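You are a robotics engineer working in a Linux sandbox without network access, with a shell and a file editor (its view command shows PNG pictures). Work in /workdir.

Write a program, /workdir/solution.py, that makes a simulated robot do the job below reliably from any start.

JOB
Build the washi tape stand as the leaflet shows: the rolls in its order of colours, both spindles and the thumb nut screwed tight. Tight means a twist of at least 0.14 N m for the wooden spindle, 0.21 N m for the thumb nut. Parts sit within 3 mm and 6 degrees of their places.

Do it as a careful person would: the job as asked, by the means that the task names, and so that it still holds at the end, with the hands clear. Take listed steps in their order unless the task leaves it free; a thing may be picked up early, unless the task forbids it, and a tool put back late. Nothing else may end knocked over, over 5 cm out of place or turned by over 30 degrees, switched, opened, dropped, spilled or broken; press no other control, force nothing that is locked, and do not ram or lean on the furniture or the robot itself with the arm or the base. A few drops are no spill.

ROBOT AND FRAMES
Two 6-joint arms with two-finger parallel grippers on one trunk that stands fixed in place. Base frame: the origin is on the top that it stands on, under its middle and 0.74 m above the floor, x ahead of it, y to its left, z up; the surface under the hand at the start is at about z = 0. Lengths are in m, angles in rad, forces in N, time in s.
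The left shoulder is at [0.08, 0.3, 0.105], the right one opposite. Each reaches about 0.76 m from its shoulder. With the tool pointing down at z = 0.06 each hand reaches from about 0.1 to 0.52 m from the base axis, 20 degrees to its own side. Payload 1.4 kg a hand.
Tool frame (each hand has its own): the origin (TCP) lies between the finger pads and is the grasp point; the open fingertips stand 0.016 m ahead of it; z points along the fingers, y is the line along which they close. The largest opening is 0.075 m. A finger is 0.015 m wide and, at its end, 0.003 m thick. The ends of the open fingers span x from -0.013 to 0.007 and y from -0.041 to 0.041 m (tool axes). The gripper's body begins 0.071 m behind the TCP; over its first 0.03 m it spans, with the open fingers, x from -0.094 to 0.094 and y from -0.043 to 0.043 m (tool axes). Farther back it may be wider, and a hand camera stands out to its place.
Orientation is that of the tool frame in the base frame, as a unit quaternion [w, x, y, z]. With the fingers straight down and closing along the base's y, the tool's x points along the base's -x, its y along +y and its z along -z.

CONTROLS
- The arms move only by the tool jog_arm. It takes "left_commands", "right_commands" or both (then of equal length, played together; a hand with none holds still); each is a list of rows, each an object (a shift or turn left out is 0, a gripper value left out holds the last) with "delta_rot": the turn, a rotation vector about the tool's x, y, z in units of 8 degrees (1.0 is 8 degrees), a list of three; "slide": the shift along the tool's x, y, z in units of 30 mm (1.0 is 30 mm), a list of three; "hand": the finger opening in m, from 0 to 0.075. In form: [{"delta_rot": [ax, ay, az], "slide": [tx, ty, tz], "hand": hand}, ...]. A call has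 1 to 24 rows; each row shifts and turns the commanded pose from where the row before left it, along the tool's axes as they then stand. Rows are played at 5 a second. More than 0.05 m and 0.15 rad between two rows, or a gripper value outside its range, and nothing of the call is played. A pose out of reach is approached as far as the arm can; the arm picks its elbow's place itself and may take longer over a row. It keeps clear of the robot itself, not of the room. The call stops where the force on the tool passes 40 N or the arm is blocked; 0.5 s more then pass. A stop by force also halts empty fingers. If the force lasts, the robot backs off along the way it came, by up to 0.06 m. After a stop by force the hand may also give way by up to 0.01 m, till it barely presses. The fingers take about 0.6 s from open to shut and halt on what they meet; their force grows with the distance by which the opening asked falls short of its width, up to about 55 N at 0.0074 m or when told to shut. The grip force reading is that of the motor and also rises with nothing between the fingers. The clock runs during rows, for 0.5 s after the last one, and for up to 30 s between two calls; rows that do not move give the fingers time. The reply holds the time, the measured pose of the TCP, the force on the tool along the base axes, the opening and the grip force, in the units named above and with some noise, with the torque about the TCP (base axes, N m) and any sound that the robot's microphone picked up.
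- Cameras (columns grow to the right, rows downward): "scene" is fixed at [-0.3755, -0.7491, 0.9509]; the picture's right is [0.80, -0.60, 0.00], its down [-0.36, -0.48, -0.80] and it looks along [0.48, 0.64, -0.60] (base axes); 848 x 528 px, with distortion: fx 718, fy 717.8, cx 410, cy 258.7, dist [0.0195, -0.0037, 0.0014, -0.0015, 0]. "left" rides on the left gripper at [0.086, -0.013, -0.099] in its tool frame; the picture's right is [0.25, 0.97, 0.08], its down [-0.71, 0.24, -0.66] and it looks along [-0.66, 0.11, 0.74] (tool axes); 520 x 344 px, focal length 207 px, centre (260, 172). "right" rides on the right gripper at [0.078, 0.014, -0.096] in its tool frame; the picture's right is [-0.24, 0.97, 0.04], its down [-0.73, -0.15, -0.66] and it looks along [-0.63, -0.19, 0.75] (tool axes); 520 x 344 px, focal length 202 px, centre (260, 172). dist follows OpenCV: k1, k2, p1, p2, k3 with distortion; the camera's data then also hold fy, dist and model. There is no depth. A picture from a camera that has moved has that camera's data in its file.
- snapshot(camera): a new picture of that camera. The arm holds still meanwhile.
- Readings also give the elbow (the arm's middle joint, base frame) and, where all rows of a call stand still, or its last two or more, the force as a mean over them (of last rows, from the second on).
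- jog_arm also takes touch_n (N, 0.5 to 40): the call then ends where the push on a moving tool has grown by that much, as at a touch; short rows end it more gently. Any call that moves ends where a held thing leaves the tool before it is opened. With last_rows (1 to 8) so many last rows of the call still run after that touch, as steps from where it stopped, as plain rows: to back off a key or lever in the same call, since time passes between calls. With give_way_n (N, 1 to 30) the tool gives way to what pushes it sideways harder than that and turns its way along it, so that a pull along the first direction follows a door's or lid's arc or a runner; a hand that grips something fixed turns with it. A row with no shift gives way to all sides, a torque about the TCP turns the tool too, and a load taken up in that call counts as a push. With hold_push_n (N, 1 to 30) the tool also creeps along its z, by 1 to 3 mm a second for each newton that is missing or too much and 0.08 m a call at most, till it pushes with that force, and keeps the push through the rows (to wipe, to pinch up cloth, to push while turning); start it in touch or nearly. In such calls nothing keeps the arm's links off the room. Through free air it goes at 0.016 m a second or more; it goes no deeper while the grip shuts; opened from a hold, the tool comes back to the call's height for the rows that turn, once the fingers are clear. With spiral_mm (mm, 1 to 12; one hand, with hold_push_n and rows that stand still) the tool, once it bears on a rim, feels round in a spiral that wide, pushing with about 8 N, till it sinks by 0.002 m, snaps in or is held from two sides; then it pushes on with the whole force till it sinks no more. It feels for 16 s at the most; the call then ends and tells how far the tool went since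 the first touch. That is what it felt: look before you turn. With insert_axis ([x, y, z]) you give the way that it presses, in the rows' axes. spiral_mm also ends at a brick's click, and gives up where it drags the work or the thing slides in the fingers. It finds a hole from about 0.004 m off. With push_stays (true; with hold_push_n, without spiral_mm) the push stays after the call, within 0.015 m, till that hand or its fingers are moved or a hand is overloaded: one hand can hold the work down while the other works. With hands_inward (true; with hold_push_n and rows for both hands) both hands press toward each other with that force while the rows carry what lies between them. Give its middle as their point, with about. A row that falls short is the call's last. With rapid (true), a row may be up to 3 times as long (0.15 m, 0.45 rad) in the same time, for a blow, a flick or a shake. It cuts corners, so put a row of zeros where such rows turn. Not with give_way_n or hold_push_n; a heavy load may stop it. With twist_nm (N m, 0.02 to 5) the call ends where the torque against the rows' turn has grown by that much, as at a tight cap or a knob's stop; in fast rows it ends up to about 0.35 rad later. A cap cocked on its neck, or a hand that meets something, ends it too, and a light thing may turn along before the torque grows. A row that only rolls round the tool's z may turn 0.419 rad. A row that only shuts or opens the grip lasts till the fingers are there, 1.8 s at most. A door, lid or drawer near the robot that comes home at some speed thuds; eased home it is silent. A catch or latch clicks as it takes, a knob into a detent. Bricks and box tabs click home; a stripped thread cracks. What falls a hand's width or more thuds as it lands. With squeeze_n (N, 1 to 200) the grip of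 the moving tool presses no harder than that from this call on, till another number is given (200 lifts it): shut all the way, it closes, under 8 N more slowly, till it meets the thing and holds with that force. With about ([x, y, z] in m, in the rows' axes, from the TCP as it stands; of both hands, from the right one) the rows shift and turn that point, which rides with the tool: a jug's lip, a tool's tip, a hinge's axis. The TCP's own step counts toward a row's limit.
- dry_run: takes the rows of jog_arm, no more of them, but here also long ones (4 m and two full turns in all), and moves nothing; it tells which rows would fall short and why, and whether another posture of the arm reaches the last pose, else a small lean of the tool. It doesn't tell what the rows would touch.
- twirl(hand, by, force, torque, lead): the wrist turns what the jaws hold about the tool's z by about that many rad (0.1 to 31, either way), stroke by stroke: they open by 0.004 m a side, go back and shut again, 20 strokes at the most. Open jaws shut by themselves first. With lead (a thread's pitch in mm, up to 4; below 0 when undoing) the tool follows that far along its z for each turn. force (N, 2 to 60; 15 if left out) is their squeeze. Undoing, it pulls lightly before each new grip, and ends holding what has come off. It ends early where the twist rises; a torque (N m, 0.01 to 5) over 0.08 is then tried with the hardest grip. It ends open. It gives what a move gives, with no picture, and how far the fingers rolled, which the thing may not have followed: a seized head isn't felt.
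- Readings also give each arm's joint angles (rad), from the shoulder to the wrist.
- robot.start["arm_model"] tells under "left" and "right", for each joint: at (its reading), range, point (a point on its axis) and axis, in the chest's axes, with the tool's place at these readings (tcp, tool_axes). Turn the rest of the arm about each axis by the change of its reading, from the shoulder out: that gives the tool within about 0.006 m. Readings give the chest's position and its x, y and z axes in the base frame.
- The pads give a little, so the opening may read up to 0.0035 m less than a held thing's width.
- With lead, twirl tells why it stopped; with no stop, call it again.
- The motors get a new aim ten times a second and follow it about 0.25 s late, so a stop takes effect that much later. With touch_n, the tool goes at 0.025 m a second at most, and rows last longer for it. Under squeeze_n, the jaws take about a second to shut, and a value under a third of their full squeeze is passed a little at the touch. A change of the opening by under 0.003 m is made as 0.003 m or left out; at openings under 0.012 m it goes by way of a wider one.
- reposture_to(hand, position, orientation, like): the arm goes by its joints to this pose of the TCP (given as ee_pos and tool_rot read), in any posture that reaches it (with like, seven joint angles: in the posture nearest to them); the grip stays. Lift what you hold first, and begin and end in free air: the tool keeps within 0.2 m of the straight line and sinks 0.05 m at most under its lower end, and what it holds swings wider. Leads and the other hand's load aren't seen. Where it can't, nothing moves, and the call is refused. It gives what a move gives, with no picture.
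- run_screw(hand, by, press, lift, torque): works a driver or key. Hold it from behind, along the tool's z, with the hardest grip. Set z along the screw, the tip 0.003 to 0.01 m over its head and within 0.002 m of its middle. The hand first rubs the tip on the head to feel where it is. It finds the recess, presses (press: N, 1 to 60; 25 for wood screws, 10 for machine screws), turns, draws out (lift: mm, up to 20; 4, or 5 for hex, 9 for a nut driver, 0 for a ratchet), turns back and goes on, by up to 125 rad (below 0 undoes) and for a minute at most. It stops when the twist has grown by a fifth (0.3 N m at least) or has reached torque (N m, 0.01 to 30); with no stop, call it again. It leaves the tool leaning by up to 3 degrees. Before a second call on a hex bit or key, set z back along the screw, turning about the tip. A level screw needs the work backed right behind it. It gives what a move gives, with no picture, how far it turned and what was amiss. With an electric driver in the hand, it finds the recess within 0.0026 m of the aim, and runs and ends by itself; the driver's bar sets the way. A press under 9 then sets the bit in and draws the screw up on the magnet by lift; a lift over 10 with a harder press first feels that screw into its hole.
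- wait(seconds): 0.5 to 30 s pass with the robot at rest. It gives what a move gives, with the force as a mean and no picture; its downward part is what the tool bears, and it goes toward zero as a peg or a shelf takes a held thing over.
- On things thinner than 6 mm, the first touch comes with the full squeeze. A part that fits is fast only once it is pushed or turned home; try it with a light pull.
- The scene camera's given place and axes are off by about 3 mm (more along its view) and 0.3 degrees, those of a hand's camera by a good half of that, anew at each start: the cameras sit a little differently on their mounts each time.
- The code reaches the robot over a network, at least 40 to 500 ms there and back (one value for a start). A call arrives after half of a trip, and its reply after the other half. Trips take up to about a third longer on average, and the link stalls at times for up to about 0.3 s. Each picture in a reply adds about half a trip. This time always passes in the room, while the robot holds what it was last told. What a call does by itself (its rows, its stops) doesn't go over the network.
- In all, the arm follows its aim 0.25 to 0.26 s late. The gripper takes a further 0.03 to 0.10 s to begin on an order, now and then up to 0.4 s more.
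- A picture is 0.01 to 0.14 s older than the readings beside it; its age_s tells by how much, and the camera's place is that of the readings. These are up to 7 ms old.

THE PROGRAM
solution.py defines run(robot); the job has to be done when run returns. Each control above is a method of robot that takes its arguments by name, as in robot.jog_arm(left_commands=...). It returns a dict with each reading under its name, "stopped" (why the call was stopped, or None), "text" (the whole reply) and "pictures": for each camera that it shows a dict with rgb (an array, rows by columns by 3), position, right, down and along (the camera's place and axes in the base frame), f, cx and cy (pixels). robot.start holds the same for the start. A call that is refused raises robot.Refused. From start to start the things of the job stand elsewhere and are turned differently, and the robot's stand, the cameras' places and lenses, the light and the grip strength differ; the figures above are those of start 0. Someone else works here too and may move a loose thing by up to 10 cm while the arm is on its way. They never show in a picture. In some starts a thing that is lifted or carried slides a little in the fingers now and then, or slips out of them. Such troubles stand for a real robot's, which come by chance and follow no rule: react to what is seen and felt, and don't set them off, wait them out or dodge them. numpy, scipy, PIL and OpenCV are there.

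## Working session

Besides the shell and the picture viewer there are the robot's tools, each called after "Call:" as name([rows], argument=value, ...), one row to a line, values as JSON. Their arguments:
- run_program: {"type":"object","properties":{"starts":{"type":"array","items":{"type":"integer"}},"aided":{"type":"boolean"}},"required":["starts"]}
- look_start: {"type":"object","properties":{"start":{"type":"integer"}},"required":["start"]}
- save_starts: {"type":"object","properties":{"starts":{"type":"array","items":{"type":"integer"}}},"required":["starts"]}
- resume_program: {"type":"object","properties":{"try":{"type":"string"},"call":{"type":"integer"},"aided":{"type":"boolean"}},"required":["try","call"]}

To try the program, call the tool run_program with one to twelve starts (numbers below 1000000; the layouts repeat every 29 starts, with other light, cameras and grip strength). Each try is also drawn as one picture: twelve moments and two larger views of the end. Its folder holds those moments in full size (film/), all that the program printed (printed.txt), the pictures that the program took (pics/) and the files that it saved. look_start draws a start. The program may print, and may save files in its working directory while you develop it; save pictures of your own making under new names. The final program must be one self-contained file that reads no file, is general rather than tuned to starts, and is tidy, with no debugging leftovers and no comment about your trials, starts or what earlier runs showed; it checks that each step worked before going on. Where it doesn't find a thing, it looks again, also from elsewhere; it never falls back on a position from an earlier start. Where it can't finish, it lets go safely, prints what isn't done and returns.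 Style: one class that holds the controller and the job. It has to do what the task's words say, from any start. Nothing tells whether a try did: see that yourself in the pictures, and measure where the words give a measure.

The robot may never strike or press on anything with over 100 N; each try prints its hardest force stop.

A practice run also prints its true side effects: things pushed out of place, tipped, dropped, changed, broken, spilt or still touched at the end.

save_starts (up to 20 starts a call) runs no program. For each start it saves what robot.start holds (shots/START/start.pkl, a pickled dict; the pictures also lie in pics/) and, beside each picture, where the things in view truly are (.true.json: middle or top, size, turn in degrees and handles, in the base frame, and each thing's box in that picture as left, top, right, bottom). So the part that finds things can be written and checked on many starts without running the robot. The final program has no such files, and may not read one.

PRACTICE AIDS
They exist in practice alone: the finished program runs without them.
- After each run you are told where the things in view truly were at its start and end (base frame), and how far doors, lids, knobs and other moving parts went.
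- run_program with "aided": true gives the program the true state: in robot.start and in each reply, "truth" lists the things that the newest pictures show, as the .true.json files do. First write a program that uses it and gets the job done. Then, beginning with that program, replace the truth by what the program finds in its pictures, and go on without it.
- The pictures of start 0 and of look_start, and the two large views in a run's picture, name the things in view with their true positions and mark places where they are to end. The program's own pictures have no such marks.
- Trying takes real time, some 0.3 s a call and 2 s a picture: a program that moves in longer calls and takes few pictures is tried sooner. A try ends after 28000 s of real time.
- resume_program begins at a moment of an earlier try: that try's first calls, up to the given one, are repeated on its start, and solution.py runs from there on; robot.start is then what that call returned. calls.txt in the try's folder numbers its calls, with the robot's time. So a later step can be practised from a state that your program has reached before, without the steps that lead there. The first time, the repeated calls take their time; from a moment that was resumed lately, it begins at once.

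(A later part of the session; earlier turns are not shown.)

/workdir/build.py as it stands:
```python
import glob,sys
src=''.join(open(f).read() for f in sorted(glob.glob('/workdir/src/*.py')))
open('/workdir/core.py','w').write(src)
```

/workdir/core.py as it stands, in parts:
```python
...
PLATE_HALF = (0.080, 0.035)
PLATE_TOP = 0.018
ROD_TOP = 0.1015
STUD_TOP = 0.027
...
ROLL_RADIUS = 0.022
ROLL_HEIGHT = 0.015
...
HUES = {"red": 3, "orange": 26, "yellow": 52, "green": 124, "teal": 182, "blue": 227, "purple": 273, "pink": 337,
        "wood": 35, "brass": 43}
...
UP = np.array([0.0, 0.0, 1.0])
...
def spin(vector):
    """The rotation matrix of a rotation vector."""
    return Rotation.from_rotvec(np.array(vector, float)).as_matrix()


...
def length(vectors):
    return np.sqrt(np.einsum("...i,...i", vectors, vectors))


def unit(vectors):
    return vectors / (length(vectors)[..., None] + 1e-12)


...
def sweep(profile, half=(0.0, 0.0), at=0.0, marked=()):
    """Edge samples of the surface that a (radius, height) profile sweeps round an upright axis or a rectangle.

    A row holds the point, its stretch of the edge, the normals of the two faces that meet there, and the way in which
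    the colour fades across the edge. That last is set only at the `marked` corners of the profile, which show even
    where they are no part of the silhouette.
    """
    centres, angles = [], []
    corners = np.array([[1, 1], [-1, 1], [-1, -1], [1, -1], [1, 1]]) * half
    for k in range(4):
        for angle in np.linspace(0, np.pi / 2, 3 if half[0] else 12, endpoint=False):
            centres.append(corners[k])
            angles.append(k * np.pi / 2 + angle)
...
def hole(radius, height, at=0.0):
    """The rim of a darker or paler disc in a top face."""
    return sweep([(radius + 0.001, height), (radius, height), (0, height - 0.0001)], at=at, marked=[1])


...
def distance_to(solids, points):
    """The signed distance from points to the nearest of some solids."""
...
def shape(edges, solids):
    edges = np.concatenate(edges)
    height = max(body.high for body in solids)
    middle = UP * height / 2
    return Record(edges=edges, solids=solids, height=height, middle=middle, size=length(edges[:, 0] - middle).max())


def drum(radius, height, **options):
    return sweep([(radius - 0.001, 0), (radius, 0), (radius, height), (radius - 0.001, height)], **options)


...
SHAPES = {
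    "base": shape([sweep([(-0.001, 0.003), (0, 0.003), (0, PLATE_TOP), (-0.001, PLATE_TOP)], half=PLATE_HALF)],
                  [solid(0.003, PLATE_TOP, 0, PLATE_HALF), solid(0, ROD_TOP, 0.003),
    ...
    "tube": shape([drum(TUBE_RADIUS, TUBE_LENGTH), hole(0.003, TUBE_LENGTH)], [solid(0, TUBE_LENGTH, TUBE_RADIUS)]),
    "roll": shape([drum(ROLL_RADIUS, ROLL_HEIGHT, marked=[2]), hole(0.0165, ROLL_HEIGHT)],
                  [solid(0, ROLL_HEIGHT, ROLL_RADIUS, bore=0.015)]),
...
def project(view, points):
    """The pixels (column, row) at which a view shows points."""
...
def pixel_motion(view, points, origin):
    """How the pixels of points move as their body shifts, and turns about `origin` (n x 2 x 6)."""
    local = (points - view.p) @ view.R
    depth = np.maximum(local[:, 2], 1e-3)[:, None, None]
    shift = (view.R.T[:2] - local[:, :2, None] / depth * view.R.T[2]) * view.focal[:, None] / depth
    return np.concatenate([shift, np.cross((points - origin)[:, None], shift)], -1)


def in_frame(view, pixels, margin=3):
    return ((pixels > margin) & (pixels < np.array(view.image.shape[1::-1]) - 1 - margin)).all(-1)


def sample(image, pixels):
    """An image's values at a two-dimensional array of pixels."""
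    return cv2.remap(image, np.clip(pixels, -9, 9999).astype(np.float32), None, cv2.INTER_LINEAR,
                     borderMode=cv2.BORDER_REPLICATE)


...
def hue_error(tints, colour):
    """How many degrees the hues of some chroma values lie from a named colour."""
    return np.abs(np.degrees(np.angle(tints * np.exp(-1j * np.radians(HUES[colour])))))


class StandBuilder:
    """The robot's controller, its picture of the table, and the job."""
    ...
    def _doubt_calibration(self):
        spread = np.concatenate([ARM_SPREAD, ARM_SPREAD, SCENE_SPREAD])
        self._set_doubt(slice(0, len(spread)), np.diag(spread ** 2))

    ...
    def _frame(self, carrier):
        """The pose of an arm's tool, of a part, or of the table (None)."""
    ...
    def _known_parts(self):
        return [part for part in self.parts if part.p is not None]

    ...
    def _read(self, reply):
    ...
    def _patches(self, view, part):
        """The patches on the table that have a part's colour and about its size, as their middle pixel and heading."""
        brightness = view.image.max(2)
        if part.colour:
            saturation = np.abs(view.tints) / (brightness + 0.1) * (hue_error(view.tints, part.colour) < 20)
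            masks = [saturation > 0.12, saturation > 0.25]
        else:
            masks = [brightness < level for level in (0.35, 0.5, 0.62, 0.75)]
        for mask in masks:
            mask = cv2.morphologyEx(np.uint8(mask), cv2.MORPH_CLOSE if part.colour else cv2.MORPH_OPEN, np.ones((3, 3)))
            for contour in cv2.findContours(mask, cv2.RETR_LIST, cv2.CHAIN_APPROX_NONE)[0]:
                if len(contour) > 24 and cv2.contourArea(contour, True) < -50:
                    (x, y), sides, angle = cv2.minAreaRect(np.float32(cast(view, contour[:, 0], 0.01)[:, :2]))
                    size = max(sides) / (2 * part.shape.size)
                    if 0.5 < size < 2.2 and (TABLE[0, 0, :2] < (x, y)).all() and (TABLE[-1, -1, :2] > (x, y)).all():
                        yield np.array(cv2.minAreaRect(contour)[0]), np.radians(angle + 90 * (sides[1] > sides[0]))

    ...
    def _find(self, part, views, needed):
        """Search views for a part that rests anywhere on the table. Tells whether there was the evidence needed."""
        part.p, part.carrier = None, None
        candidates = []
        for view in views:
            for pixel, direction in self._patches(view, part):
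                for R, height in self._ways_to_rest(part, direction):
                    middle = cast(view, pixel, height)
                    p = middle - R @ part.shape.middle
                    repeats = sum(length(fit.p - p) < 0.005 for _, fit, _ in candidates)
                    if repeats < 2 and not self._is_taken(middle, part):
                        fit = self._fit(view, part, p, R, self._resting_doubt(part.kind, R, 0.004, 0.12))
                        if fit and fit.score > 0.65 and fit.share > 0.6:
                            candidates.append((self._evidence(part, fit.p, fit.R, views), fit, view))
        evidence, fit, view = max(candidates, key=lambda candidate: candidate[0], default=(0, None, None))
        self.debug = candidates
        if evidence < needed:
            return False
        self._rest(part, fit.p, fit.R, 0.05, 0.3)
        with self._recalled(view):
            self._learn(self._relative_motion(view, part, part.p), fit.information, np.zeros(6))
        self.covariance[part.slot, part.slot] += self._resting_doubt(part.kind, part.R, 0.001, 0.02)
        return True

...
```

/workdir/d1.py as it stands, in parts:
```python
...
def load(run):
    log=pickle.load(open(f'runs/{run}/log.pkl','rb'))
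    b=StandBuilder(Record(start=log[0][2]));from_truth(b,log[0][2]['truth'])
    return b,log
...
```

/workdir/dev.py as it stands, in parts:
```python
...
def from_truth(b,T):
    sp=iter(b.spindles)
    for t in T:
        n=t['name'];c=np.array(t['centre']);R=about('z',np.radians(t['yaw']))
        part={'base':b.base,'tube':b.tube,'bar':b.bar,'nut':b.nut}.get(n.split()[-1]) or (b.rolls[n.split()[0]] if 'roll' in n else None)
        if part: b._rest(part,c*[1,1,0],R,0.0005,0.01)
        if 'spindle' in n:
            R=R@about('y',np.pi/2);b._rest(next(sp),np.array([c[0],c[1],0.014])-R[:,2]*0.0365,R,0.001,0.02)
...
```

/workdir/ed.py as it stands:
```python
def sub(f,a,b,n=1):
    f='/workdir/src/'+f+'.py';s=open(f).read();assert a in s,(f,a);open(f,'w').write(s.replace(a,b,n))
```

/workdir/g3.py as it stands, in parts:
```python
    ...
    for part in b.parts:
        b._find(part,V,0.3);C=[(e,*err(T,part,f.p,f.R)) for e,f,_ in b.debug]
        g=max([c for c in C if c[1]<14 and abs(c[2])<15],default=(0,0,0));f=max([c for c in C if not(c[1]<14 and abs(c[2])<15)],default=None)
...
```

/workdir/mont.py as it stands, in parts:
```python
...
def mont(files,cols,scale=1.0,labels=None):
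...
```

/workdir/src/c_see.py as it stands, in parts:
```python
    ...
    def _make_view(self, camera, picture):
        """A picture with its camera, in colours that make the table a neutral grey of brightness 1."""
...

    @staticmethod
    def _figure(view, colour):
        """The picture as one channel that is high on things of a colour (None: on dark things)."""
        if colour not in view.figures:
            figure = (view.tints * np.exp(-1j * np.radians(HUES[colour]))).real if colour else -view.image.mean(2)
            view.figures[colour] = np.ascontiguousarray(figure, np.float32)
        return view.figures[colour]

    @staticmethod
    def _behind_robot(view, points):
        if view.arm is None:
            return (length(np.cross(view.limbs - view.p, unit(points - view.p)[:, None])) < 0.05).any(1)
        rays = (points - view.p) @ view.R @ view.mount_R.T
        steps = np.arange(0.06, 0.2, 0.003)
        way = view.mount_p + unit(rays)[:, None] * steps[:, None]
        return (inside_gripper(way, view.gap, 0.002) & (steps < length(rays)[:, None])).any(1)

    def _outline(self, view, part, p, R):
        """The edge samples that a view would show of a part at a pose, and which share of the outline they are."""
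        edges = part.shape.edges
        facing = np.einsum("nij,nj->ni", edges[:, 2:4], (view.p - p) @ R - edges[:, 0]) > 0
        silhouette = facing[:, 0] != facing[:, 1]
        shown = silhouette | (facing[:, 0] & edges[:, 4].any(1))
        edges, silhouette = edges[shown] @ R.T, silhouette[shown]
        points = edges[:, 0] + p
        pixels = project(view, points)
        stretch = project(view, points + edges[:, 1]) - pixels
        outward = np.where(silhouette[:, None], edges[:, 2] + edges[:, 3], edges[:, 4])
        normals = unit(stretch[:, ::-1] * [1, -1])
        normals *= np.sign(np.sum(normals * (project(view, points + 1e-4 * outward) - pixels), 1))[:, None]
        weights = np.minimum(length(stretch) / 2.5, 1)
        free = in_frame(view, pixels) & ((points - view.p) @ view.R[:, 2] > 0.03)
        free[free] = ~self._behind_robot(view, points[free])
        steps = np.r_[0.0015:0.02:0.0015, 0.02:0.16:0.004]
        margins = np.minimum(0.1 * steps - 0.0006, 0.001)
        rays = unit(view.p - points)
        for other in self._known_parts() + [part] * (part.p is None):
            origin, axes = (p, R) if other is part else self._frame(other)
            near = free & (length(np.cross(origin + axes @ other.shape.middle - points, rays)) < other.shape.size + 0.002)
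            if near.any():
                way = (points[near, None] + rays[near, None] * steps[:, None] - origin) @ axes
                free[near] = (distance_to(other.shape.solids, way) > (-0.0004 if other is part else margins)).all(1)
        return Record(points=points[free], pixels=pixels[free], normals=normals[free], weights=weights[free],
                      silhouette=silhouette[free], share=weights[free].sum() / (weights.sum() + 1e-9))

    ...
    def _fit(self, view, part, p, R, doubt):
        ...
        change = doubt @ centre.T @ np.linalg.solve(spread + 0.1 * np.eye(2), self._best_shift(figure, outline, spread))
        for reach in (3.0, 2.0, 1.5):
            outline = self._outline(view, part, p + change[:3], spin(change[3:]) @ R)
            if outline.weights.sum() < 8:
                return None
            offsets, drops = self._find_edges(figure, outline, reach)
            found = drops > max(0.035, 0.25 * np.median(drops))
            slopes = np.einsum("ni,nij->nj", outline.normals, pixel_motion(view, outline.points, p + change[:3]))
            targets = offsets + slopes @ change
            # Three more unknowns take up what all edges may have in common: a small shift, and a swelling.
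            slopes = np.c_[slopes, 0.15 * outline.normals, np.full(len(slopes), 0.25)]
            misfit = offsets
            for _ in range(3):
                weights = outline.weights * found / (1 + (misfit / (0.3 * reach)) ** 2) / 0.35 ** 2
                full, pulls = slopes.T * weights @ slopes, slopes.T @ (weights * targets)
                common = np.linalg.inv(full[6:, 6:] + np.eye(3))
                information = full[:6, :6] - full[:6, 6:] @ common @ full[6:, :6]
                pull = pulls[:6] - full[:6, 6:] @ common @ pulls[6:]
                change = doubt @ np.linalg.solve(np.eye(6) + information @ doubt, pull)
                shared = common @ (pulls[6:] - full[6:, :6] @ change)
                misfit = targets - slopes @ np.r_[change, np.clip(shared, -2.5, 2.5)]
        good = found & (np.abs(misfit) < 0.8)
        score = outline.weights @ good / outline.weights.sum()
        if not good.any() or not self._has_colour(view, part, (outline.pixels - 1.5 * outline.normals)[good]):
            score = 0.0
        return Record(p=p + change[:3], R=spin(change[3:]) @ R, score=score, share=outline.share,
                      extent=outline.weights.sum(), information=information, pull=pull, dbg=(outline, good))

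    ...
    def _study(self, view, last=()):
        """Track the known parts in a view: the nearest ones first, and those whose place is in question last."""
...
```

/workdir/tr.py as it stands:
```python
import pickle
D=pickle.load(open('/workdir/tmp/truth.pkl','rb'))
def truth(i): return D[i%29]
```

View /workdir/tmp/m1.jpg

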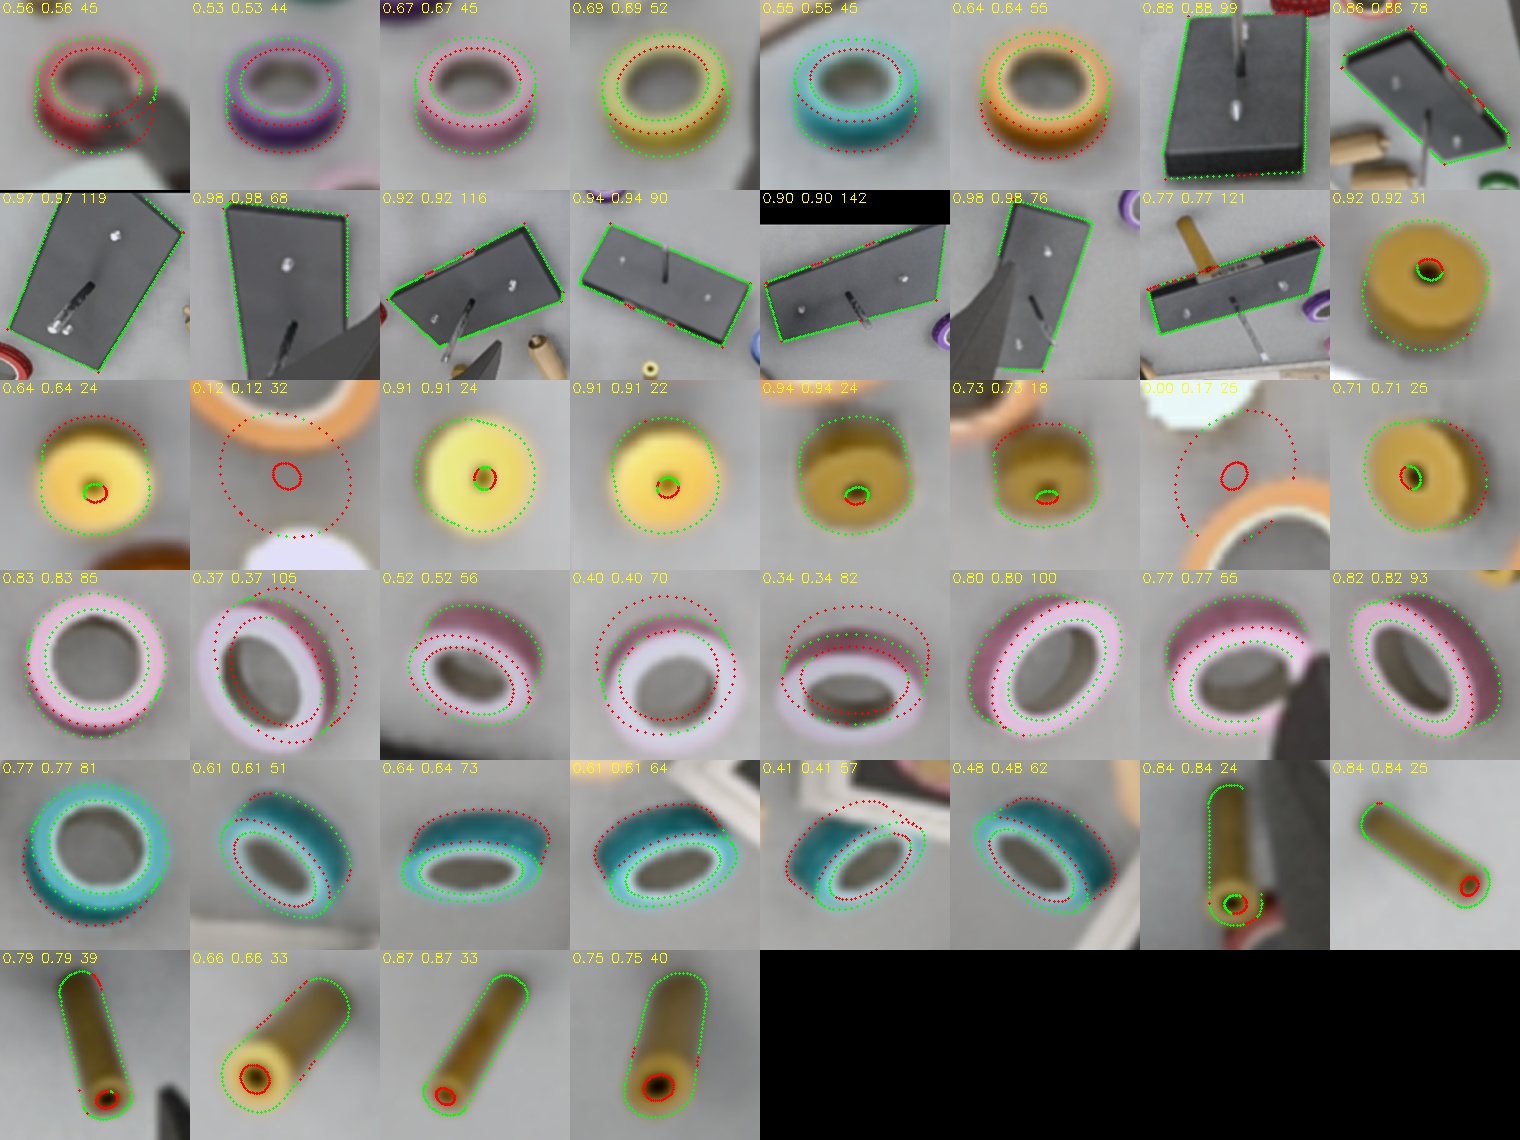

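```bash
cd /workdir && export OMP_NUM_THREADS=1 OPENBLAS_NUM_THREADS=1 && python3 - <<'E'
from ed import sub
sub('a_head',"""    the colour fades across the edge. That last""","""    it gets darker across the edge. That last""")
sub('a_head','The rim of a darker or paler disc in a top face.','The rim of a hole in a top face.')
sub('a_head',"""    middle = UP * height / 2
    return Record(edges=edges, solids=solids, height=height, middle=middle, size=length(edges[:, 0] - middle).max())
""","""    middle = UP * (edges[:, 0, 2].min() + edges[:, 0, 2].max()) / 2
    size = max(length(edges[:, 0] - middle).max(), height - middle[2])
    return Record(edges=edges, solids=solids, height=height, middle=middle, size=size)
""")
sub('a_head',"""def drum(radius, height, **options):
    return sweep([(radius - 0.001, 0), (radius, 0), (radius, height), (radius - 0.001, height)], **options)
""",'''def drum(radius, top, bottom=0.0, half=(0.0, 0.0)):
    return sweep([(radius - 0.001, bottom), (radius, bottom), (radius, top), (radius - 0.001, top)], half, marked=[2])


def plate():
    """The edges of the base, without those that the pale label on one of its sides may blur."""
    edges = drum(0, PLATE_TOP, 0.003, PLATE_HALF)
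    by_label = np.abs(edges[:, 0, 0]) < LABEL_HALF + 0.002
    edges[by_label, 4] = 0
    return edges[~by_label | (edges[:, 0, 2] > 0.01)]
''')
sub('a_head',"shape([sweep([(-0.001, 0.003), (0, 0.003), (0, PLATE_TOP), (-0.001, PLATE_TOP)], half=PLATE_HALF)],","shape([plate()],")
sub('a_head',"drum(ROLL_RADIUS, ROLL_HEIGHT, marked=[2]), hole(0.0165, ROLL_HEIGHT)","drum(ROLL_RADIUS, ROLL_HEIGHT), hole(0.015, ROLL_HEIGHT)")
sub('a_head',"ROD_TOP =","LABEL_HALF = 0.030\nROD_TOP =")
s=open('src/c_see.py').read()
a=s.index("    @staticmethod\n    def _figure");b=s.index("    @staticmethod\n    def _behind_robot")
s=s[:a]+'''    @staticmethod
    def _figure(view, colour):
        """The picture in two channels: its brightness, and how much it has of a colour."""
        if colour not in view.figures:
            tint = (view.tints * np.exp(-1j * np.radians(HUES.get(colour, 0)))).real
            view.figures[colour] = np.float32(np.dstack([view.image @ np.float32([0.3, 0.55, 0.15]), tint]))
        return view.figures[colour]

'''+s[b:]
a=s.index("    def _outline");b=s.index("            targets = offsets")
s=s[:a]+'''    def _hidden(self, view, points, bodies):
        """Which points are hidden by the robot or by some parts, each given as (shape, p, R, margin)."""
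        hidden = ~in_frame(view, project(view, points)) | ((points - view.p) @ view.R[:, 2] < 0.03)
        hidden[~hidden] = self._behind_robot(view, points[~hidden])
        steps = np.r_[0.0015:0.02:0.0015, 0.02:0.16:0.004]
        rays = unit(view.p - points)
        for body, p, R, margin in bodies:
            middle = p + R @ body.middle - points
            near = ~hidden & (length(middle) ** 2 - np.maximum(np.sum(middle * rays, 1), 0) ** 2 < (body.size + 0.002) ** 2)
            if near.any():
                way = (points[near, None] + rays[near, None] * steps[:, None] - p) @ R
                hidden[near] = (distance_to(body.solids, way) < np.minimum(0.1 * steps - 0.0006, margin)).any(1)
        return hidden

    def _bodies(self, without=None):
        return [(part.shape, *self._frame(part), 0.001) for part in self._known_parts() if part is not without]

    def _outline(self, view, part, p, R):
        """The edge samples that a view would show of a part at a pose, or None if they are too few to go by."""
        edges = part.shape.edges
        facing = np.einsum("nij,nj->ni", edges[:, 2:4], (view.p - p) @ R - edges[:, 0]) > 0
        silhouette = facing[:, 0] != facing[:, 1]
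        shown = silhouette | (facing[:, 0] & edges[:, 4].any(1))
        edges, silhouette = edges[shown] @ R.T, silhouette[shown]
        points = edges[:, 0] + p
        pixels = project(view, points)
        stretch = project(view, points + edges[:, 1]) - pixels
        outward = np.where(silhouette[:, None], edges[:, 2] + edges[:, 3], edges[:, 4])
        normals = unit(stretch[:, ::-1] * [1, -1])
        normals *= np.sign(np.sum(normals * (project(view, points + 1e-4 * outward) - pixels), 1))[:, None]
        weights = np.minimum(length(stretch) / 2.5, 1) * np.where(silhouette, 1, 0.6)
        free = ~self._hidden(view, points, self._bodies(part) + [(part.shape, p, R, -0.0004)])
        extent, share = weights[free].sum(), weights[free].sum() / (weights.sum() + 1e-9)
        if share < 0.25 or extent < 9:
            return None
        return Record(points=(points[free] - p) @ R, pixels=pixels[free], normals=normals[free], weights=weights[free],
                      silhouette=silhouette[free], extent=extent, share=share)

    @staticmethod
    def _contrast(part, outline, step):
        """How much a step in the figure, from inside to outside, looks like the edge expected at each sample."""
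        light, tint = step[..., 0], step[..., 1]
        return np.where(outline.silhouette, np.minimum(np.hypot(light, tint), 5 * tint) if part.colour else -light, light)

    def _best_shift(self, figure, part, outline, covariance):
        """The shift in the picture, within its covariance, that puts most of an outline on edges."""
        reach = int(min(3 * np.sqrt(np.linalg.eigvalsh(covariance)[1]), 50))
        if reach < 2:
            return np.zeros(2)
        shifts = np.mgrid[-reach:reach + 1, -reach:reach + 1].reshape(2, -1).T
        oddness = np.sum(shifts @ np.linalg.inv(covariance + np.eye(2)) * shifts, 1)
        shifts, oddness = shifts[oddness < 10], oddness[oddness < 10]
        pixels = outline.pixels + shifts[:, None]
        step = sample(figure, pixels - outline.normals) - sample(figure, pixels + outline.normals)
        merit = np.tanh(np.maximum(self._contrast(part, outline, step), 0) / 0.2) @ outline.weights / outline.extent
        return shifts[np.argmax(merit - 0.01 * oddness)]

    def _find_edges(self, figure, part, outline, reach):
        """For each sample of an outline, how far along its normal the clearest edge lies, and its contrast."""
        offsets = np.arange(-reach - 1.25, reach + 1.3, 0.5)
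        profile = sample(figure, outline.pixels + outline.normals * offsets[:, None, None])
        drops, offsets = self._contrast(part, outline, profile[:-3] - profile[3:]).T, offsets[:-3] + 0.75
        peaks = (drops[:, 1:-1] >= drops[:, :-2]) & (drops[:, 1:-1] > drops[:, 2:])
        merit = peaks * np.minimum(drops[:, 1:-1], 0.25) * np.exp(-0.7 * (offsets[1:-1] / reach) ** 2)
        best, rows = merit.argmax(1) + 1, np.arange(len(drops))
        before, top, after = drops[rows, best - 1], drops[rows, best], drops[rows, best + 1]
        between = np.clip(0.25 * (after - before) / np.maximum(2 * top - before - after, 1e-6), -0.25, 0.25)
        return offsets[best] + between, np.where(merit.max(1) > 0, top, 0)

    def _fit(self, view, part, p, R, doubt):
        """Fit a part's outline to a view, from a pose that is known with the covariance `doubt`.

        Gives None if too little of the part is in sight. Else it gives the fitted pose, the share of the outline that
        lies on edges of the part's colour (score), and the measurement in information form.
        """
        outline = self._outline(view, part, p, R)
        if outline is None:
            return None
        figure = self._figure(view, part.colour)
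        centre = pixel_motion(view, p + outline.points.mean(0, keepdims=True) @ R.T, p)[0]
        spread = centre @ doubt @ centre.T
        shift = self._best_shift(figure, part, outline, spread)
        change = doubt @ centre.T @ np.linalg.solve(spread + 0.1 * np.eye(2), shift)
        if length(shift) > 1.5:
            outline = self._outline(view, part, p + change[:3], spin(change[3:]) @ R)
            if outline is None:
                return None
        for reach in (3.0, 2.0, 1.5):
            points = p + change[:3] + outline.points @ (spin(change[3:]) @ R).T
            outline.pixels = project(view, points)
            offsets, drops = self._find_edges(figure, part, outline, reach)
            found = drops > max(0.04, 0.2 * np.median(drops))
            slopes = np.einsum("ni,nij->nj", outline.normals, pixel_motion(view, points, p + change[:3]))
'''+s[b:]
open('src/c_see.py','w').write(s)
sub('c_see',"extent=outline.weights.sum(),","extent=outline.extent,")
sub('c_see',"good / outline.weights.sum()","good / outline.extent")
sub('d_find',"""        brightness = view.image.max(2)
        if part.colour:
            saturation = np.abs(view.tints) / (brightness + 0.1) * (hue_error(view.tints, part.colour) < 20)
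            masks = [saturation > 0.12, saturation > 0.25]
""","""        brightness, tint = cv2.split(self._figure(view, part.colour))
        if part.colour:
            saturation = tint / (brightness + 0.2) * (tint > 0.93 * np.abs(view.tints))
            masks = [saturation > 0.12, saturation > 0.25]
""")
sub('d_find',"""                    repeats = sum(length(fit.p - p) < 0.005 for _, fit, _ in candidates)
                    if repeats < 2 and""","""                    repeats = sum(length(fit.p - p) < 0.012 for _, fit, _ in candidates)
                    if repeats < 3 and""")
E
python3 build.py; sed -i 's/b._find(part,V,0.3);/b._find(part,V,0.3);/' g3.py
cat > par.sh <<'E'
#!/bin/bash
# par.sh script runprefix : runs script on each run dir, two at a time
export OMP_NUM_THREADS=1 OPENBLAS_NUM_THREADS=1
ls runs | grep -E "^$2" | xargs -P2 -I{} sh -c "python3 $1 {} > tmp/par_{}.txt 2>&1"
for d in $(ls runs | grep -E "^$2"); do cat tmp/par_$d.txt; done
E
chmod +x par.sh; ./par.sh g3.py 016
```

```text
runs/016_start100 1.6 6:0/0 7:4/0 7:5/0 7:6/0 7:5/0 7:1/0 7:0/0 7:1/0 8:3/0 8:7/0 8:5/0 8:5/0 8:7/0
    21.8 base 2.8(3,0) red  2.4(3,0) teal 3.1(0,0) oran 1.9(1,0) blue 1.8(9,0) yell 2.9(2,0) purp 2.3(7,0) gree 2.2(10,0) pink 2.8(2,0) keep 2.5(6,0) spin 2.1(4,0) F1.6(10,-179) spin 1.6(6,0) F1.2(16,-179) bras 1.3(6,0) thum 1.3(9,0)
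runs/016_start101 1.6 4:0/0 6:2/0 6:4/0 7:4/0 7:3/0 7:0/0 7:2/0 8:1/0 8:2/2 8:5/0 8:4/0 8:6/0 8:5/0
    17.3 base 1.4(11,0) F1.5(14,0) red  0.0(0,0) F2.7(22,0) teal 0.0(0,0) F3.2(26,0) oran 1.2(10,0) blue 0.0(0,0) F1.8(19,0) yell 0.0(0,0) F1.6(15,0) purp 0.0(0,0) F2.2(24,0) gree 1.0(10,0) pink 0.0(0,0) F2.3(20,0) keep 0.6(13,0) F0.6(14,0) spin 0.7(11,0) F1.3(19,-2) spin 0.7(11,0) F0.7(14,0) bras 0.0(0,0) F1.0(15,0) thum 0.0(0,0) F0.5(15,0)
runs/016_start102 1.3 6:0/0 6:3/0 6:0/0 6:2/0 6:2/0 6:0/0 6:2/0 7:3/0 7:3/0 8:5/0 8:6/0 8:3/1 8:3/0
    20.4 base 2.0(11,0) red  1.5(11,0) teal 0.0(0,0) F1.5(15,0) oran 2.2(11,0) blue 0.3(12,0) F0.3(15,0) yell 1.5(13,0) F1.6(15,0) purp 0.0(0,0) F1.7(16,0) gree 1.7(9,0) pink 3.2(11,0) keep 0.0(0,0) F1.5(14,0) spin 1.7(13,0) F1.2(19,179) spin 1.1(13,0) F1.1(14,0) bras 1.2(9,0) F0.2(586,90) thum -0.6(9,0)
runs/016_start103 1.3 8:0/0 8:5/0 8:6/0 8:5/0 8:6/0 8:7/0 8:0/0 8:2/0 8:0/0 8:6/0 8:5/0 8:5/0 8:6/0
    16.5 base 3.0(9,0) red  2.2(13,0) teal 3.1(9,0) oran 3.4(8,0) blue 1.6(8,0) yell 3.3(7,0) purp 1.9(10,0) gree 2.6(13,0) pink 2.6(6,0) keep 1.9(11,0) spin 2.1(8,-1) F1.4(6,179) spin 1.4(12,-1) F0.9(21,179) bras 0.5(8,0) thum 0.5(10,0)
runs/016_start104 1.0 7:0/0 8:4/0 8:3/0 8:4/0 8:3/0 8:4/0 8:4/0 8:2/0 8:7/0 8:0/0 8:4/0 8:4/0 8:3/0
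    19.0 base 2.1(2,0) red  3.0(5,0) teal 0.9(0,0) oran 2.9(6,0) blue 1.3(3,0) yell 3.6(7,0) purp 2.0(1,0) gree 1.8(2,0) pink 3.3(11,0) keep 1.4(1,0) spin 1.6(5,0) F1.3(16,179) spin 1.6(2,0) F1.2(15,-179) bras 1.2(5,0) thum 1.3(4,0)
runs/016_start105 1.1 4:0/0 7:4/0 7:4/0 8:3/0 8:6/0 8:0/0 8:1/0 8:0/0 8:4/0 8:3/0 8:5/0 8:5/0 8:6/0
    16.2 base 2.6(10,0) red  2.4(10,0) teal 0.0(0,0) F1.6(14,0) oran 2.3(12,0) blue 1.6(6,0) yell 0.0(0,0) F2.8(16,0) purp 1.9(13,0) F1.9(15,0) gree 2.0(5,0) pink 2.2(12,0) F2.2(15,0) keep 0.0(0,0) F1.5(20,0) spin 0.0(0,0) F1.1(19,0) spin 0.0(0,0) F1.0(16,0) bras 1.6(9,0) thum 0.7(10,0)
runs/016_start106 2.5 1:0/0 2:0/0 4:2/0 4:4/0 7:4/0 7:2/0 7:0/0 7:0/0 7:0/0 8:6/0 8:5/0 8:7/0 8:8/0
    21.0 base 2.6(4,0) red  2.5(6,0) teal 1.5(6,0) oran 1.4(4,0) blue 1.6(6,0) yell 2.5(6,0) purp 1.9(3,0) gree 2.9(5,0) pink 2.2(7,0) keep 2.1(8,0) spin 1.6(9,0) F1.0(13,-179) spin 1.2(7,0) F0.8(15,-177) bras 2.1(6,0) thum 1.0(6,0)
runs/016_start107 1.2 5:0/0 7:0/0 8:5/0 8:6/0 8:6/0 8:3/0 8:2/0 8:0/0 8:2/0 8:7/0 8:6/0 8:5/0 8:6/0
    19.1 base 2.6(2,0) F0.0(20,0) red  1.9(8,0) teal 2.6(5,0) oran 2.2(13,0) blue 2.2(1,0) yell 2.4(4,0) purp 2.3(2,0) gree 2.5(3,0) pink 2.1(2,0) keep 1.4(6,0) F0.4(30,0) spin 1.1(5,0) F0.8(7,179) spin 1.0(11,4) F0.6(16,-179) bras 1.2(1,0) thum 1.1(1,0)
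runs/016_start108 1.3 6:0/0 7:3/0 8:3/0 8:5/0 8:3/0 8:3/0 8:1/0 8:1/0 8:0/0 8:5/0 8:5/0 8:5/0 8:5/0
    16.2 base 2.4(3,0) red  1.7(2,0) teal 2.6(9,0) oran 2.3(4,0) blue 2.5(5,0) yell 1.9(3,0) purp 1.4(8,0) gree 2.0(3,0) pink 2.0(6,0) keep 2.9(6,0) spin 2.1(5,0) F1.5(5,178) spin 2.0(7,0) F1.4(16,179) bras 2.1(7,0) thum 1.0(6,0)
runs/016_start109 1.2 8:0/0 8:3/1 8:1/1 8:2/1 8:7/1 8:1/1 8:3/0 8:6/0 8:3/0 8:0/0 8:2/0 8:7/0 8:5/0
    18.6 base 2.9(5,0) red  1.7(5,0) teal 2.2(6,0) oran 2.3(5,0) blue 2.3(2,0) yell 3.1(6,0) purp 1.8(3,0) gree 1.9(4,0) pink -1.6(4,0) keep 1.4(6,0) spin 2.2(2,0) F1.3(8,179) spin 2.0(6,0) F1.3(3,179) bras 1.2(3,0) thum 1.2(4,0)
runs/016_start110 1.2 5:0/0 7:2/0 7:3/0 7:5/0 7:7/0 7:3/0 8:6/0 8:2/0 8:3/0 8:0/0 8:1/0 8:7/0 8:7/0
    19.7 base 2.8(2,0) red  2.5(0,0) teal 2.5(1,0) oran 3.5(2,0) blue 2.3(5,0) yell 2.4(1,0) purp 1.2(5,0) gree 2.2(1,0) pink 1.7(9,0) keep 2.4(5,0) spin 1.8(6,0) F1.2(8,-179) spin 1.7(4,0) F1.2(8,-179) bras 1.5(2,0) thum 0.1(1,0)
runs/016_start111 1.5 6:0/0 6:0/0 6:1/0 6:2/0 6:2/0 6:0/1 6:4/0 7:3/0 8:1/0 8:5/0 8:3/0 8:3/1 8:6/0
    16.5 base 1.2(9,0) red  0.9(13,0) F0.9(14,0) teal 0.8(13,0) F0.8(15,0) oran 1.5(12,0) blue 1.3(7,0) yell 1.5(7,0) purp 2.3(10,0) gree 2.1(5,0) pink 2.2(13,0) keep 0.0(0,0) F1.0(16,0) spin 1.0(8,0) F0.9(16,178) spin 0.7(12,-1) F0.4(5,179) bras 1.3(9,0) thum 0.3(10,0)
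```

```bash
cd /workdir && export OMP_NUM_THREADS=1 OPENBLAS_NUM_THREADS=1 && python3 - <<'E'
from ed import sub
sub('c_see',"""            # Three more unknowns take up what all edges may have in common: a small shift, and a swelling.
            slopes = np.c_[slopes, 0.15 * outline.normals, np.full(len(slopes), 0.25)]
""","""            # More unknowns take up what many edges may have in common: a small shift, a swelling, a change of size.
            size = np.sum((outline.pixels - outline.pixels.mean(0)) * outline.normals, 1)
            slopes = np.c_[slopes, 0.15 * outline.normals, 0.25 * outline.silhouette, 0.25 * ~outline.silhouette, SIZE * size]
""")
sub('c_see',"full[6:, 6:] + np.eye(3)","full[6:, 6:] + np.eye(5)")
sub('a_head',"UP = ","SIZE = 0.03\nUP = ")
E
python3 build.py; cat > g5.py <<'E'
from g3 import *
core.SIZE=0.1
rows=[]
for run in sorted(glob.glob('runs/016*'))+glob.glob('runs/005*')+glob.glob('runs/006*'):
    log=pickle.load(open(f'{run}/log.pkl','rb'));b=StandBuilder(Record(start=log[0][2]));from_truth(b,truth(int(run.split('start')[1])))
    for ps in range(2):
      b._doubt_calibration()
      if ps: b.covariance[:66,:66]*=0.2
      for n,a,r in log[1:]:
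        if 'time' in r: b._read(r)
        for c,p in r['pictures'].items():
            v=b._study(b._make_view(c,p))
            if not ps or c=='scene': continue
            for part in b.parts:
                if v.seen.get(part.name):
                    o=b._outline(v,part,part.p,part.R)
                    if o is None: continue
                    off,dr=b._find_edges(b._figure(v,part.colour),part,o,2.0)
                    P=part.p+o.points@part.R.T;mm=((P-v.p)@v.R[:,2])/v.focal[0]*1e3
                    for pt,s,f,d,m in zip(o.points,o.silhouette,off,dr,mm):
                        rad=length(pt[:2]) if part.kind not in('base','bar') else 0.1*(abs(pt[1])>0.01 or abs(pt[0])>0.06)
                        z=pt[2] if any(abs(pt[2]-h)<1e-5 for h in(0,.003,.018,.015,.014,.010,.0645,.060,.064,.073)) else -.001
                        rows.append(((part.kind,round(rad*1e3),round(z*1e3),bool(s)),f,d,m))
import collections
D=collections.defaultdict(list)
for k,*x in rows: D[k].append(x)
for k in sorted(D):
    x=np.array(D[k])
    if len(x)<250: continue
    ok=(x[:,1]>0.05)&(abs(x[:,0])<1.5);s='%s n %d ok %.2f '%(k,len(x),ok.mean());x=x[ok]
    for lo,hi in((0,.85),(.85,1.3),(1.3,3)):
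        y=x[(x[:,2]>lo)&(x[:,2]<=hi)]
        if len(y)>20: s+='| %.2fpx sd %.2f (%.1f) '%(np.median(y[:,0]),1.48*np.median(abs(y[:,0]-np.median(y[:,0]))),y[:,2].mean())
    print(s)
E
python3 g5.py
```

```text
('bar', 0, 10, False) n 17146 ok 1.00 | -0.28px sd 0.34 (0.7) | 0.02px sd 0.27 (1.1) | 0.15px sd 0.25 (1.7) 
('bar', 100, -1, True) n 873 ok 0.97 | -0.24px sd 0.46 (1.1) | -0.16px sd 0.42 (1.7) 
('bar', 100, 0, True) n 6348 ok 0.89 | -0.10px sd 0.29 (0.7) | -0.13px sd 0.26 (1.1) | -0.07px sd 0.24 (1.7) 
('bar', 100, 10, False) n 6284 ok 0.93 | 0.32px sd 0.19 (0.7) | 0.27px sd 0.21 (1.1) | 0.22px sd 0.22 (1.7) 
('bar', 100, 10, True) n 7276 ok 0.92 | 0.19px sd 0.26 (0.8) | -0.03px sd 0.15 (1.1) | -0.07px sd 0.17 (1.7) 
('base', 100, -1, True) n 1490 ok 0.80 | -1.17px sd 0.28 (1.2) | -0.90px sd 0.32 (1.7) 
('base', 100, 3, True) n 7117 ok 0.91 | -0.64px sd 0.67 (0.8) | -0.69px sd 0.30 (1.1) | -0.58px sd 0.33 (1.7) 
('base', 100, 18, False) n 7055 ok 0.62 | -0.81px sd 0.75 (0.8) | -0.87px sd 0.57 (1.1) | -0.31px sd 0.74 (1.7) 
('base', 100, 18, True) n 16705 ok 0.91 | -0.74px sd 0.31 (0.8) | -0.54px sd 0.31 (1.1) | -0.63px sd 0.30 (1.7) 
('nut', 3, 14, False) n 6098 ok 0.99 | -0.18px sd 0.26 (0.7) | 0.15px sd 0.28 (1.1) | 0.06px sd 0.30 (1.7) 
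('nut', 13, -1, True) n 1261 ok 0.99 | 0.02px sd 0.56 (0.8) | 0.21px sd 0.42 (1.1) | -0.02px sd 0.23 (1.7) 
('nut', 13, 0, True) n 2813 ok 0.81 | -0.90px sd 0.42 (0.8) | -0.56px sd 0.54 (1.2) | -0.79px sd 0.48 (1.7) 
('nut', 13, 14, False) n 2854 ok 0.64 | 0.68px sd 0.27 (1.1) | 0.40px sd 0.23 (1.7) 
('nut', 13, 14, True) n 3213 ok 1.00 | -0.05px sd 0.30 (0.8) | 0.12px sd 0.37 (1.1) | -0.20px sd 0.31 (1.7) 
('roll', 15, 15, False) n 49841 ok 0.99 | 0.71px sd 0.18 (0.8) | 0.70px sd 0.20 (1.1) | 0.74px sd 0.28 (1.7) 
('roll', 22, -1, True) n 10310 ok 0.99 | -0.04px sd 0.20 (0.8) | -0.04px sd 0.22 (1.2) | -0.01px sd 0.24 (1.7) 
('roll', 22, 0, True) n 23798 ok 0.98 | -0.23px sd 0.22 (0.7) | -0.21px sd 0.22 (1.2) | -0.19px sd 0.21 (1.7) 
('roll', 22, 15, False) n 23420 ok 0.83 | 0.22px sd 0.29 (0.8) | 0.24px sd 0.23 (1.1) | 0.20px sd 0.31 (1.7) 
('roll', 22, 15, True) n 25960 ok 1.00 | -0.14px sd 0.22 (0.8) | -0.13px sd 0.20 (1.1) | -0.02px sd 0.18 (1.7) 
('spindle', 2, 73, True) n 4288 ok 0.99 | 0.12px sd 0.37 (0.7) | 0.04px sd 0.33 (1.1) | -0.13px sd 0.40 (1.7) 
('spindle', 3, -1, True) n 1734 ok 0.95 | 0.33px sd 0.49 (0.7) | 0.01px sd 0.59 (1.1) | -0.07px sd 0.61 (1.8) 
('spindle', 3, 0, False) n 1934 ok 0.45 | 0.08px sd 0.67 (1.1) | -0.38px sd 0.97 (1.8) 
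('spindle', 3, 0, True) n 2021 ok 0.79 | -0.12px sd 0.54 (1.1) | -0.05px sd 0.69 (1.7) 
('spindle', 3, 64, True) n 569 ok 0.83 | -0.01px sd 0.64 (1.1) | 0.06px sd 0.66 (1.7) 
('spindle', 4, -1, True) n 1181 ok 0.95 | 0.35px sd 0.39 (0.7) | -0.08px sd 0.57 (1.1) | -0.09px sd 0.69 (1.8) 
('spindle', 4, 0, False) n 1281 ok 0.53 | 0.30px sd 0.32 (1.1) | -0.06px sd 0.86 (1.7) 
('spindle', 4, 0, True) n 1374 ok 0.79 | 0.08px sd 0.55 (1.1) | -0.04px sd 0.75 (1.8) 
('spindle', 4, 64, True) n 575 ok 0.86 | 0.13px sd 0.60 (1.1) | 0.15px sd 0.52 (1.7) 
('spindle', 11, 64, True) n 4592 ok 0.93 | -0.09px sd 0.31 (0.7) | -0.13px sd 0.35 (1.1) | -0.07px sd 0.34 (1.8) 
('spindle', 12, -1, True) n 513 ok 0.96 | -0.35px sd 0.27 (1.1) | -0.30px sd 0.34 (1.8) 
('spindle', 13, -1, True) n 517 ok 0.97 | -0.48px sd 0.24 (1.1) | -0.39px sd 0.35 (1.8) 
('spindle', 14, -1, True) n 11431 ok 0.94 | 0.03px sd 0.33 (0.7) | -0.13px sd 0.27 (1.1) | -0.21px sd 0.31 (1.7) 
('spindle', 14, 0, True) n 6885 ok 0.99 | -0.02px sd 0.20 (0.7) | -0.15px sd 0.25 (1.1) | -0.15px sd 0.23 (1.8) 
('spindle', 14, 60, True) n 1253 ok 0.97 | -0.69px sd 0.26 (1.1) | -0.47px sd 0.32 (1.8) 
('tube', 3, 64, False) n 3071 ok 0.98 | 0.04px sd 0.17 (0.8) | 0.21px sd 0.24 (1.1) | 0.04px sd 0.40 (1.6) 
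('tube', 3, 65, False) n 2197 ok 1.00 | -0.03px sd 0.20 (0.8) | 0.15px sd 0.25 (1.1) | 0.12px sd 0.24 (1.5) 
('tube', 7, -1, True) n 5274 ok 0.99 | -0.52px sd 0.25 (0.8) | -0.49px sd 0.18 (1.1) | -0.42px sd 0.16 (1.6) 
('tube', 7, 0, True) n 2980 ok 0.99 | -0.28px sd 0.22 (1.1) | -0.32px sd 0.18 (1.6) 
('tube', 7, 64, False) n 1499 ok 0.59 | 0.14px sd 0.26 (0.8) | 0.13px sd 0.24 (1.1) | 0.26px sd 0.36 (1.5) 
('tube', 7, 64, True) n 1586 ok 0.98 | -0.31px sd 0.26 (0.8) | -0.15px sd 0.25 (1.0) | -0.62px sd 0.45 (1.6) 
('tube', 7, 65, False) n 1074 ok 0.66 | 0.18px sd 0.17 (0.8) | 0.12px sd 0.22 (1.1) | 0.16px sd 0.26 (1.5) 
('tube', 7, 65, True) n 1117 ok 0.99 | -0.42px sd 0.28 (0.8) | -0.24px sd 0.24 (1.1) | -0.18px sd 0.32 (1.5) 
```

```bash
cd /workdir && export OMP_NUM_THREADS=1 OPENBLAS_NUM_THREADS=1 && python3 - <<'E'
from ed import sub
sub('c_see',"view.image @ np.float32([0.3, 0.55, 0.15]), tint","view.image ** GAMMA @ np.float32([0.18, 0.4, 0.07]), tint")
sub('c_see','image=cv2.GaussianBlur(picture["rgb"].astype(np.float32), (0, 0), 0.6))','image=cv2.GaussianBlur(np.float32(picture["rgb"]) ** GAMMA, (0, 0), 0.6) ** (1 / GAMMA))')
sub('a_head',"UP = ","GAMMA = 2.2\nUP = ")
sub('d_find',"brightness, tint = cv2.split(self._figure(view, part.colour))","brightness, tint = view.image @ np.full(3, 1 / 3, np.float32), self._figure(view, part.colour)[..., 1]")
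E
python3 build.py; sed -i 's/if len(x)<250/if len(x)<2500/; s/^core.SIZE=0.1/core.SIZE=0.1;core.GAMMA=float(sys.argv[1])/' g5.py; python3 g5.py 2.2
```

```text
('bar', 0, 10, False) n 17152 ok 1.00 | -0.64px sd 0.32 (0.7) | -0.31px sd 0.22 (1.1) | -0.11px sd 0.20 (1.7) 
('bar', 100, 0, True) n 6339 ok 0.85 | -0.17px sd 0.28 (0.7) | -0.15px sd 0.32 (1.1) | -0.07px sd 0.26 (1.7) 
('bar', 100, 10, False) n 6275 ok 0.93 | 0.17px sd 0.22 (0.7) | 0.09px sd 0.15 (1.1) | 0.06px sd 0.17 (1.7) 
('bar', 100, 10, True) n 7286 ok 0.92 | 0.14px sd 0.25 (0.8) | -0.05px sd 0.16 (1.1) | -0.08px sd 0.18 (1.7) 
('base', 100, 3, True) n 7174 ok 0.89 | -0.53px sd 0.39 (0.8) | -0.48px sd 0.27 (1.1) | -0.34px sd 0.28 (1.7) 
('base', 100, 18, False) n 7096 ok 0.39 | -0.63px sd 0.29 (0.8) | -0.96px sd 0.50 (1.1) | -0.42px sd 0.60 (1.7) 
('base', 100, 18, True) n 16693 ok 0.92 | -0.60px sd 0.18 (0.8) | -0.37px sd 0.30 (1.1) | -0.42px sd 0.23 (1.7) 
('nut', 3, 14, False) n 5718 ok 0.88 | -0.66px sd 0.60 (0.6) | -0.18px sd 0.24 (1.1) | -0.10px sd 0.19 (1.7) 
('nut', 13, 0, True) n 2622 ok 0.61 | -0.99px sd 0.52 (0.7) | -0.66px sd 0.70 (1.1) | -0.73px sd 0.69 (1.7) 
('nut', 13, 14, False) n 2655 ok 0.61 | 0.56px sd 0.24 (1.1) | 0.27px sd 0.23 (1.7) 
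('nut', 13, 14, True) n 2989 ok 1.00 | -0.19px sd 0.30 (0.7) | 0.13px sd 0.43 (1.1) | -0.16px sd 0.28 (1.7) 
('roll', 15, 15, False) n 49801 ok 1.00 | 0.57px sd 0.16 (0.8) | 0.58px sd 0.18 (1.1) | 0.63px sd 0.24 (1.7) 
('roll', 22, -1, True) n 10306 ok 0.97 | -0.12px sd 0.24 (0.8) | -0.07px sd 0.27 (1.1) | -0.05px sd 0.27 (1.7) 
('roll', 22, 0, True) n 23788 ok 0.92 | -0.15px sd 0.28 (0.7) | -0.18px sd 0.29 (1.2) | -0.12px sd 0.22 (1.7) 
('roll', 22, 15, False) n 23412 ok 0.80 | 0.07px sd 0.27 (0.8) | 0.11px sd 0.18 (1.1) | 0.05px sd 0.27 (1.7) 
('roll', 22, 15, True) n 25935 ok 1.00 | -0.16px sd 0.20 (0.8) | -0.14px sd 0.20 (1.1) | -0.02px sd 0.18 (1.7) 
('spindle', 2, 73, True) n 4257 ok 0.98 | -0.07px sd 0.38 (0.7) | 0.02px sd 0.32 (1.1) | -0.16px sd 0.46 (1.7) 
('spindle', 11, 64, True) n 4551 ok 0.91 | -0.19px sd 0.31 (0.7) | -0.16px sd 0.35 (1.1) | -0.12px sd 0.35 (1.8) 
('spindle', 14, -1, True) n 11263 ok 0.95 | -0.07px sd 0.27 (0.7) | -0.18px sd 0.28 (1.1) | -0.31px sd 0.31 (1.7) 
('spindle', 14, 0, True) n 6714 ok 0.97 | -0.11px sd 0.22 (0.7) | -0.21px sd 0.25 (1.1) | -0.18px sd 0.24 (1.8) 
('tube', 3, 64, False) n 3912 ok 0.94 | -0.49px sd 0.16 (0.8) | -0.20px sd 0.19 (1.1) | -0.13px sd 0.29 (1.5) 
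('tube', 7, -1, True) n 5228 ok 0.98 | -0.42px sd 0.30 (0.8) | -0.41px sd 0.24 (1.1) | -0.35px sd 0.18 (1.6) 
('tube', 7, 0, True) n 2955 ok 0.99 | -0.30px sd 0.27 (1.1) | -0.29px sd 0.21 (1.6) 
```

```bash
cd /workdir && export OMP_NUM_THREADS=1 OPENBLAS_NUM_THREADS=1 && ls runs/014_start8/pics/*.png | sed 's/.*\///' | sort -n | head -14 | tr '\n' ' '; cat > g6.py <<'E'
from g3 import *
log=pickle.load(open('runs/014_start8/log.pkl','rb'))
ims=[]
for run in ('011_start8','014_start8','016_start105','016_start109'):
  log=pickle.load(open(f'runs/{run}/log.pkl','rb'));k=0
  for n,a,r in log:
    for c,p in r['pictures'].items():
        if c=='scene': continue
        for t in r.get('truth') or []:
            if 'nut' in t['name']:
                l=(np.array(t['centre'])-p['position'])@np.c_[p['right'],p['down'],p['along']]
                if l[2]<0.05 or l[2]>0.26: continue
                u=l[:2]/l[2]*p['f']+[260,172];h=0.034/l[2]*p['f'];s=120/h
                if not(15<u[0]<505 and 15<u[1]<260): continue
                k+=1
                if k<5: ims.append(cv2.warpAffine(p['rgb'][...,::-1],np.array([[s,0,120-u[0]*s],[0,s,120-u[1]*s]]),(240,240),flags=cv2.INTER_CUBIC))
cv2.imwrite('tmp/m1.jpg',mont(ims,5));print(len(ims))
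E
python3 g6.py
```

```text
000_left.png 000_right.png 000_scene.png 003_left.png 006_left.png 008_left.png 010_left.png 014_left.png 016_left.png 024_left.png 027_left.png 029_left.png 120_left.png 127_left.png 6
```

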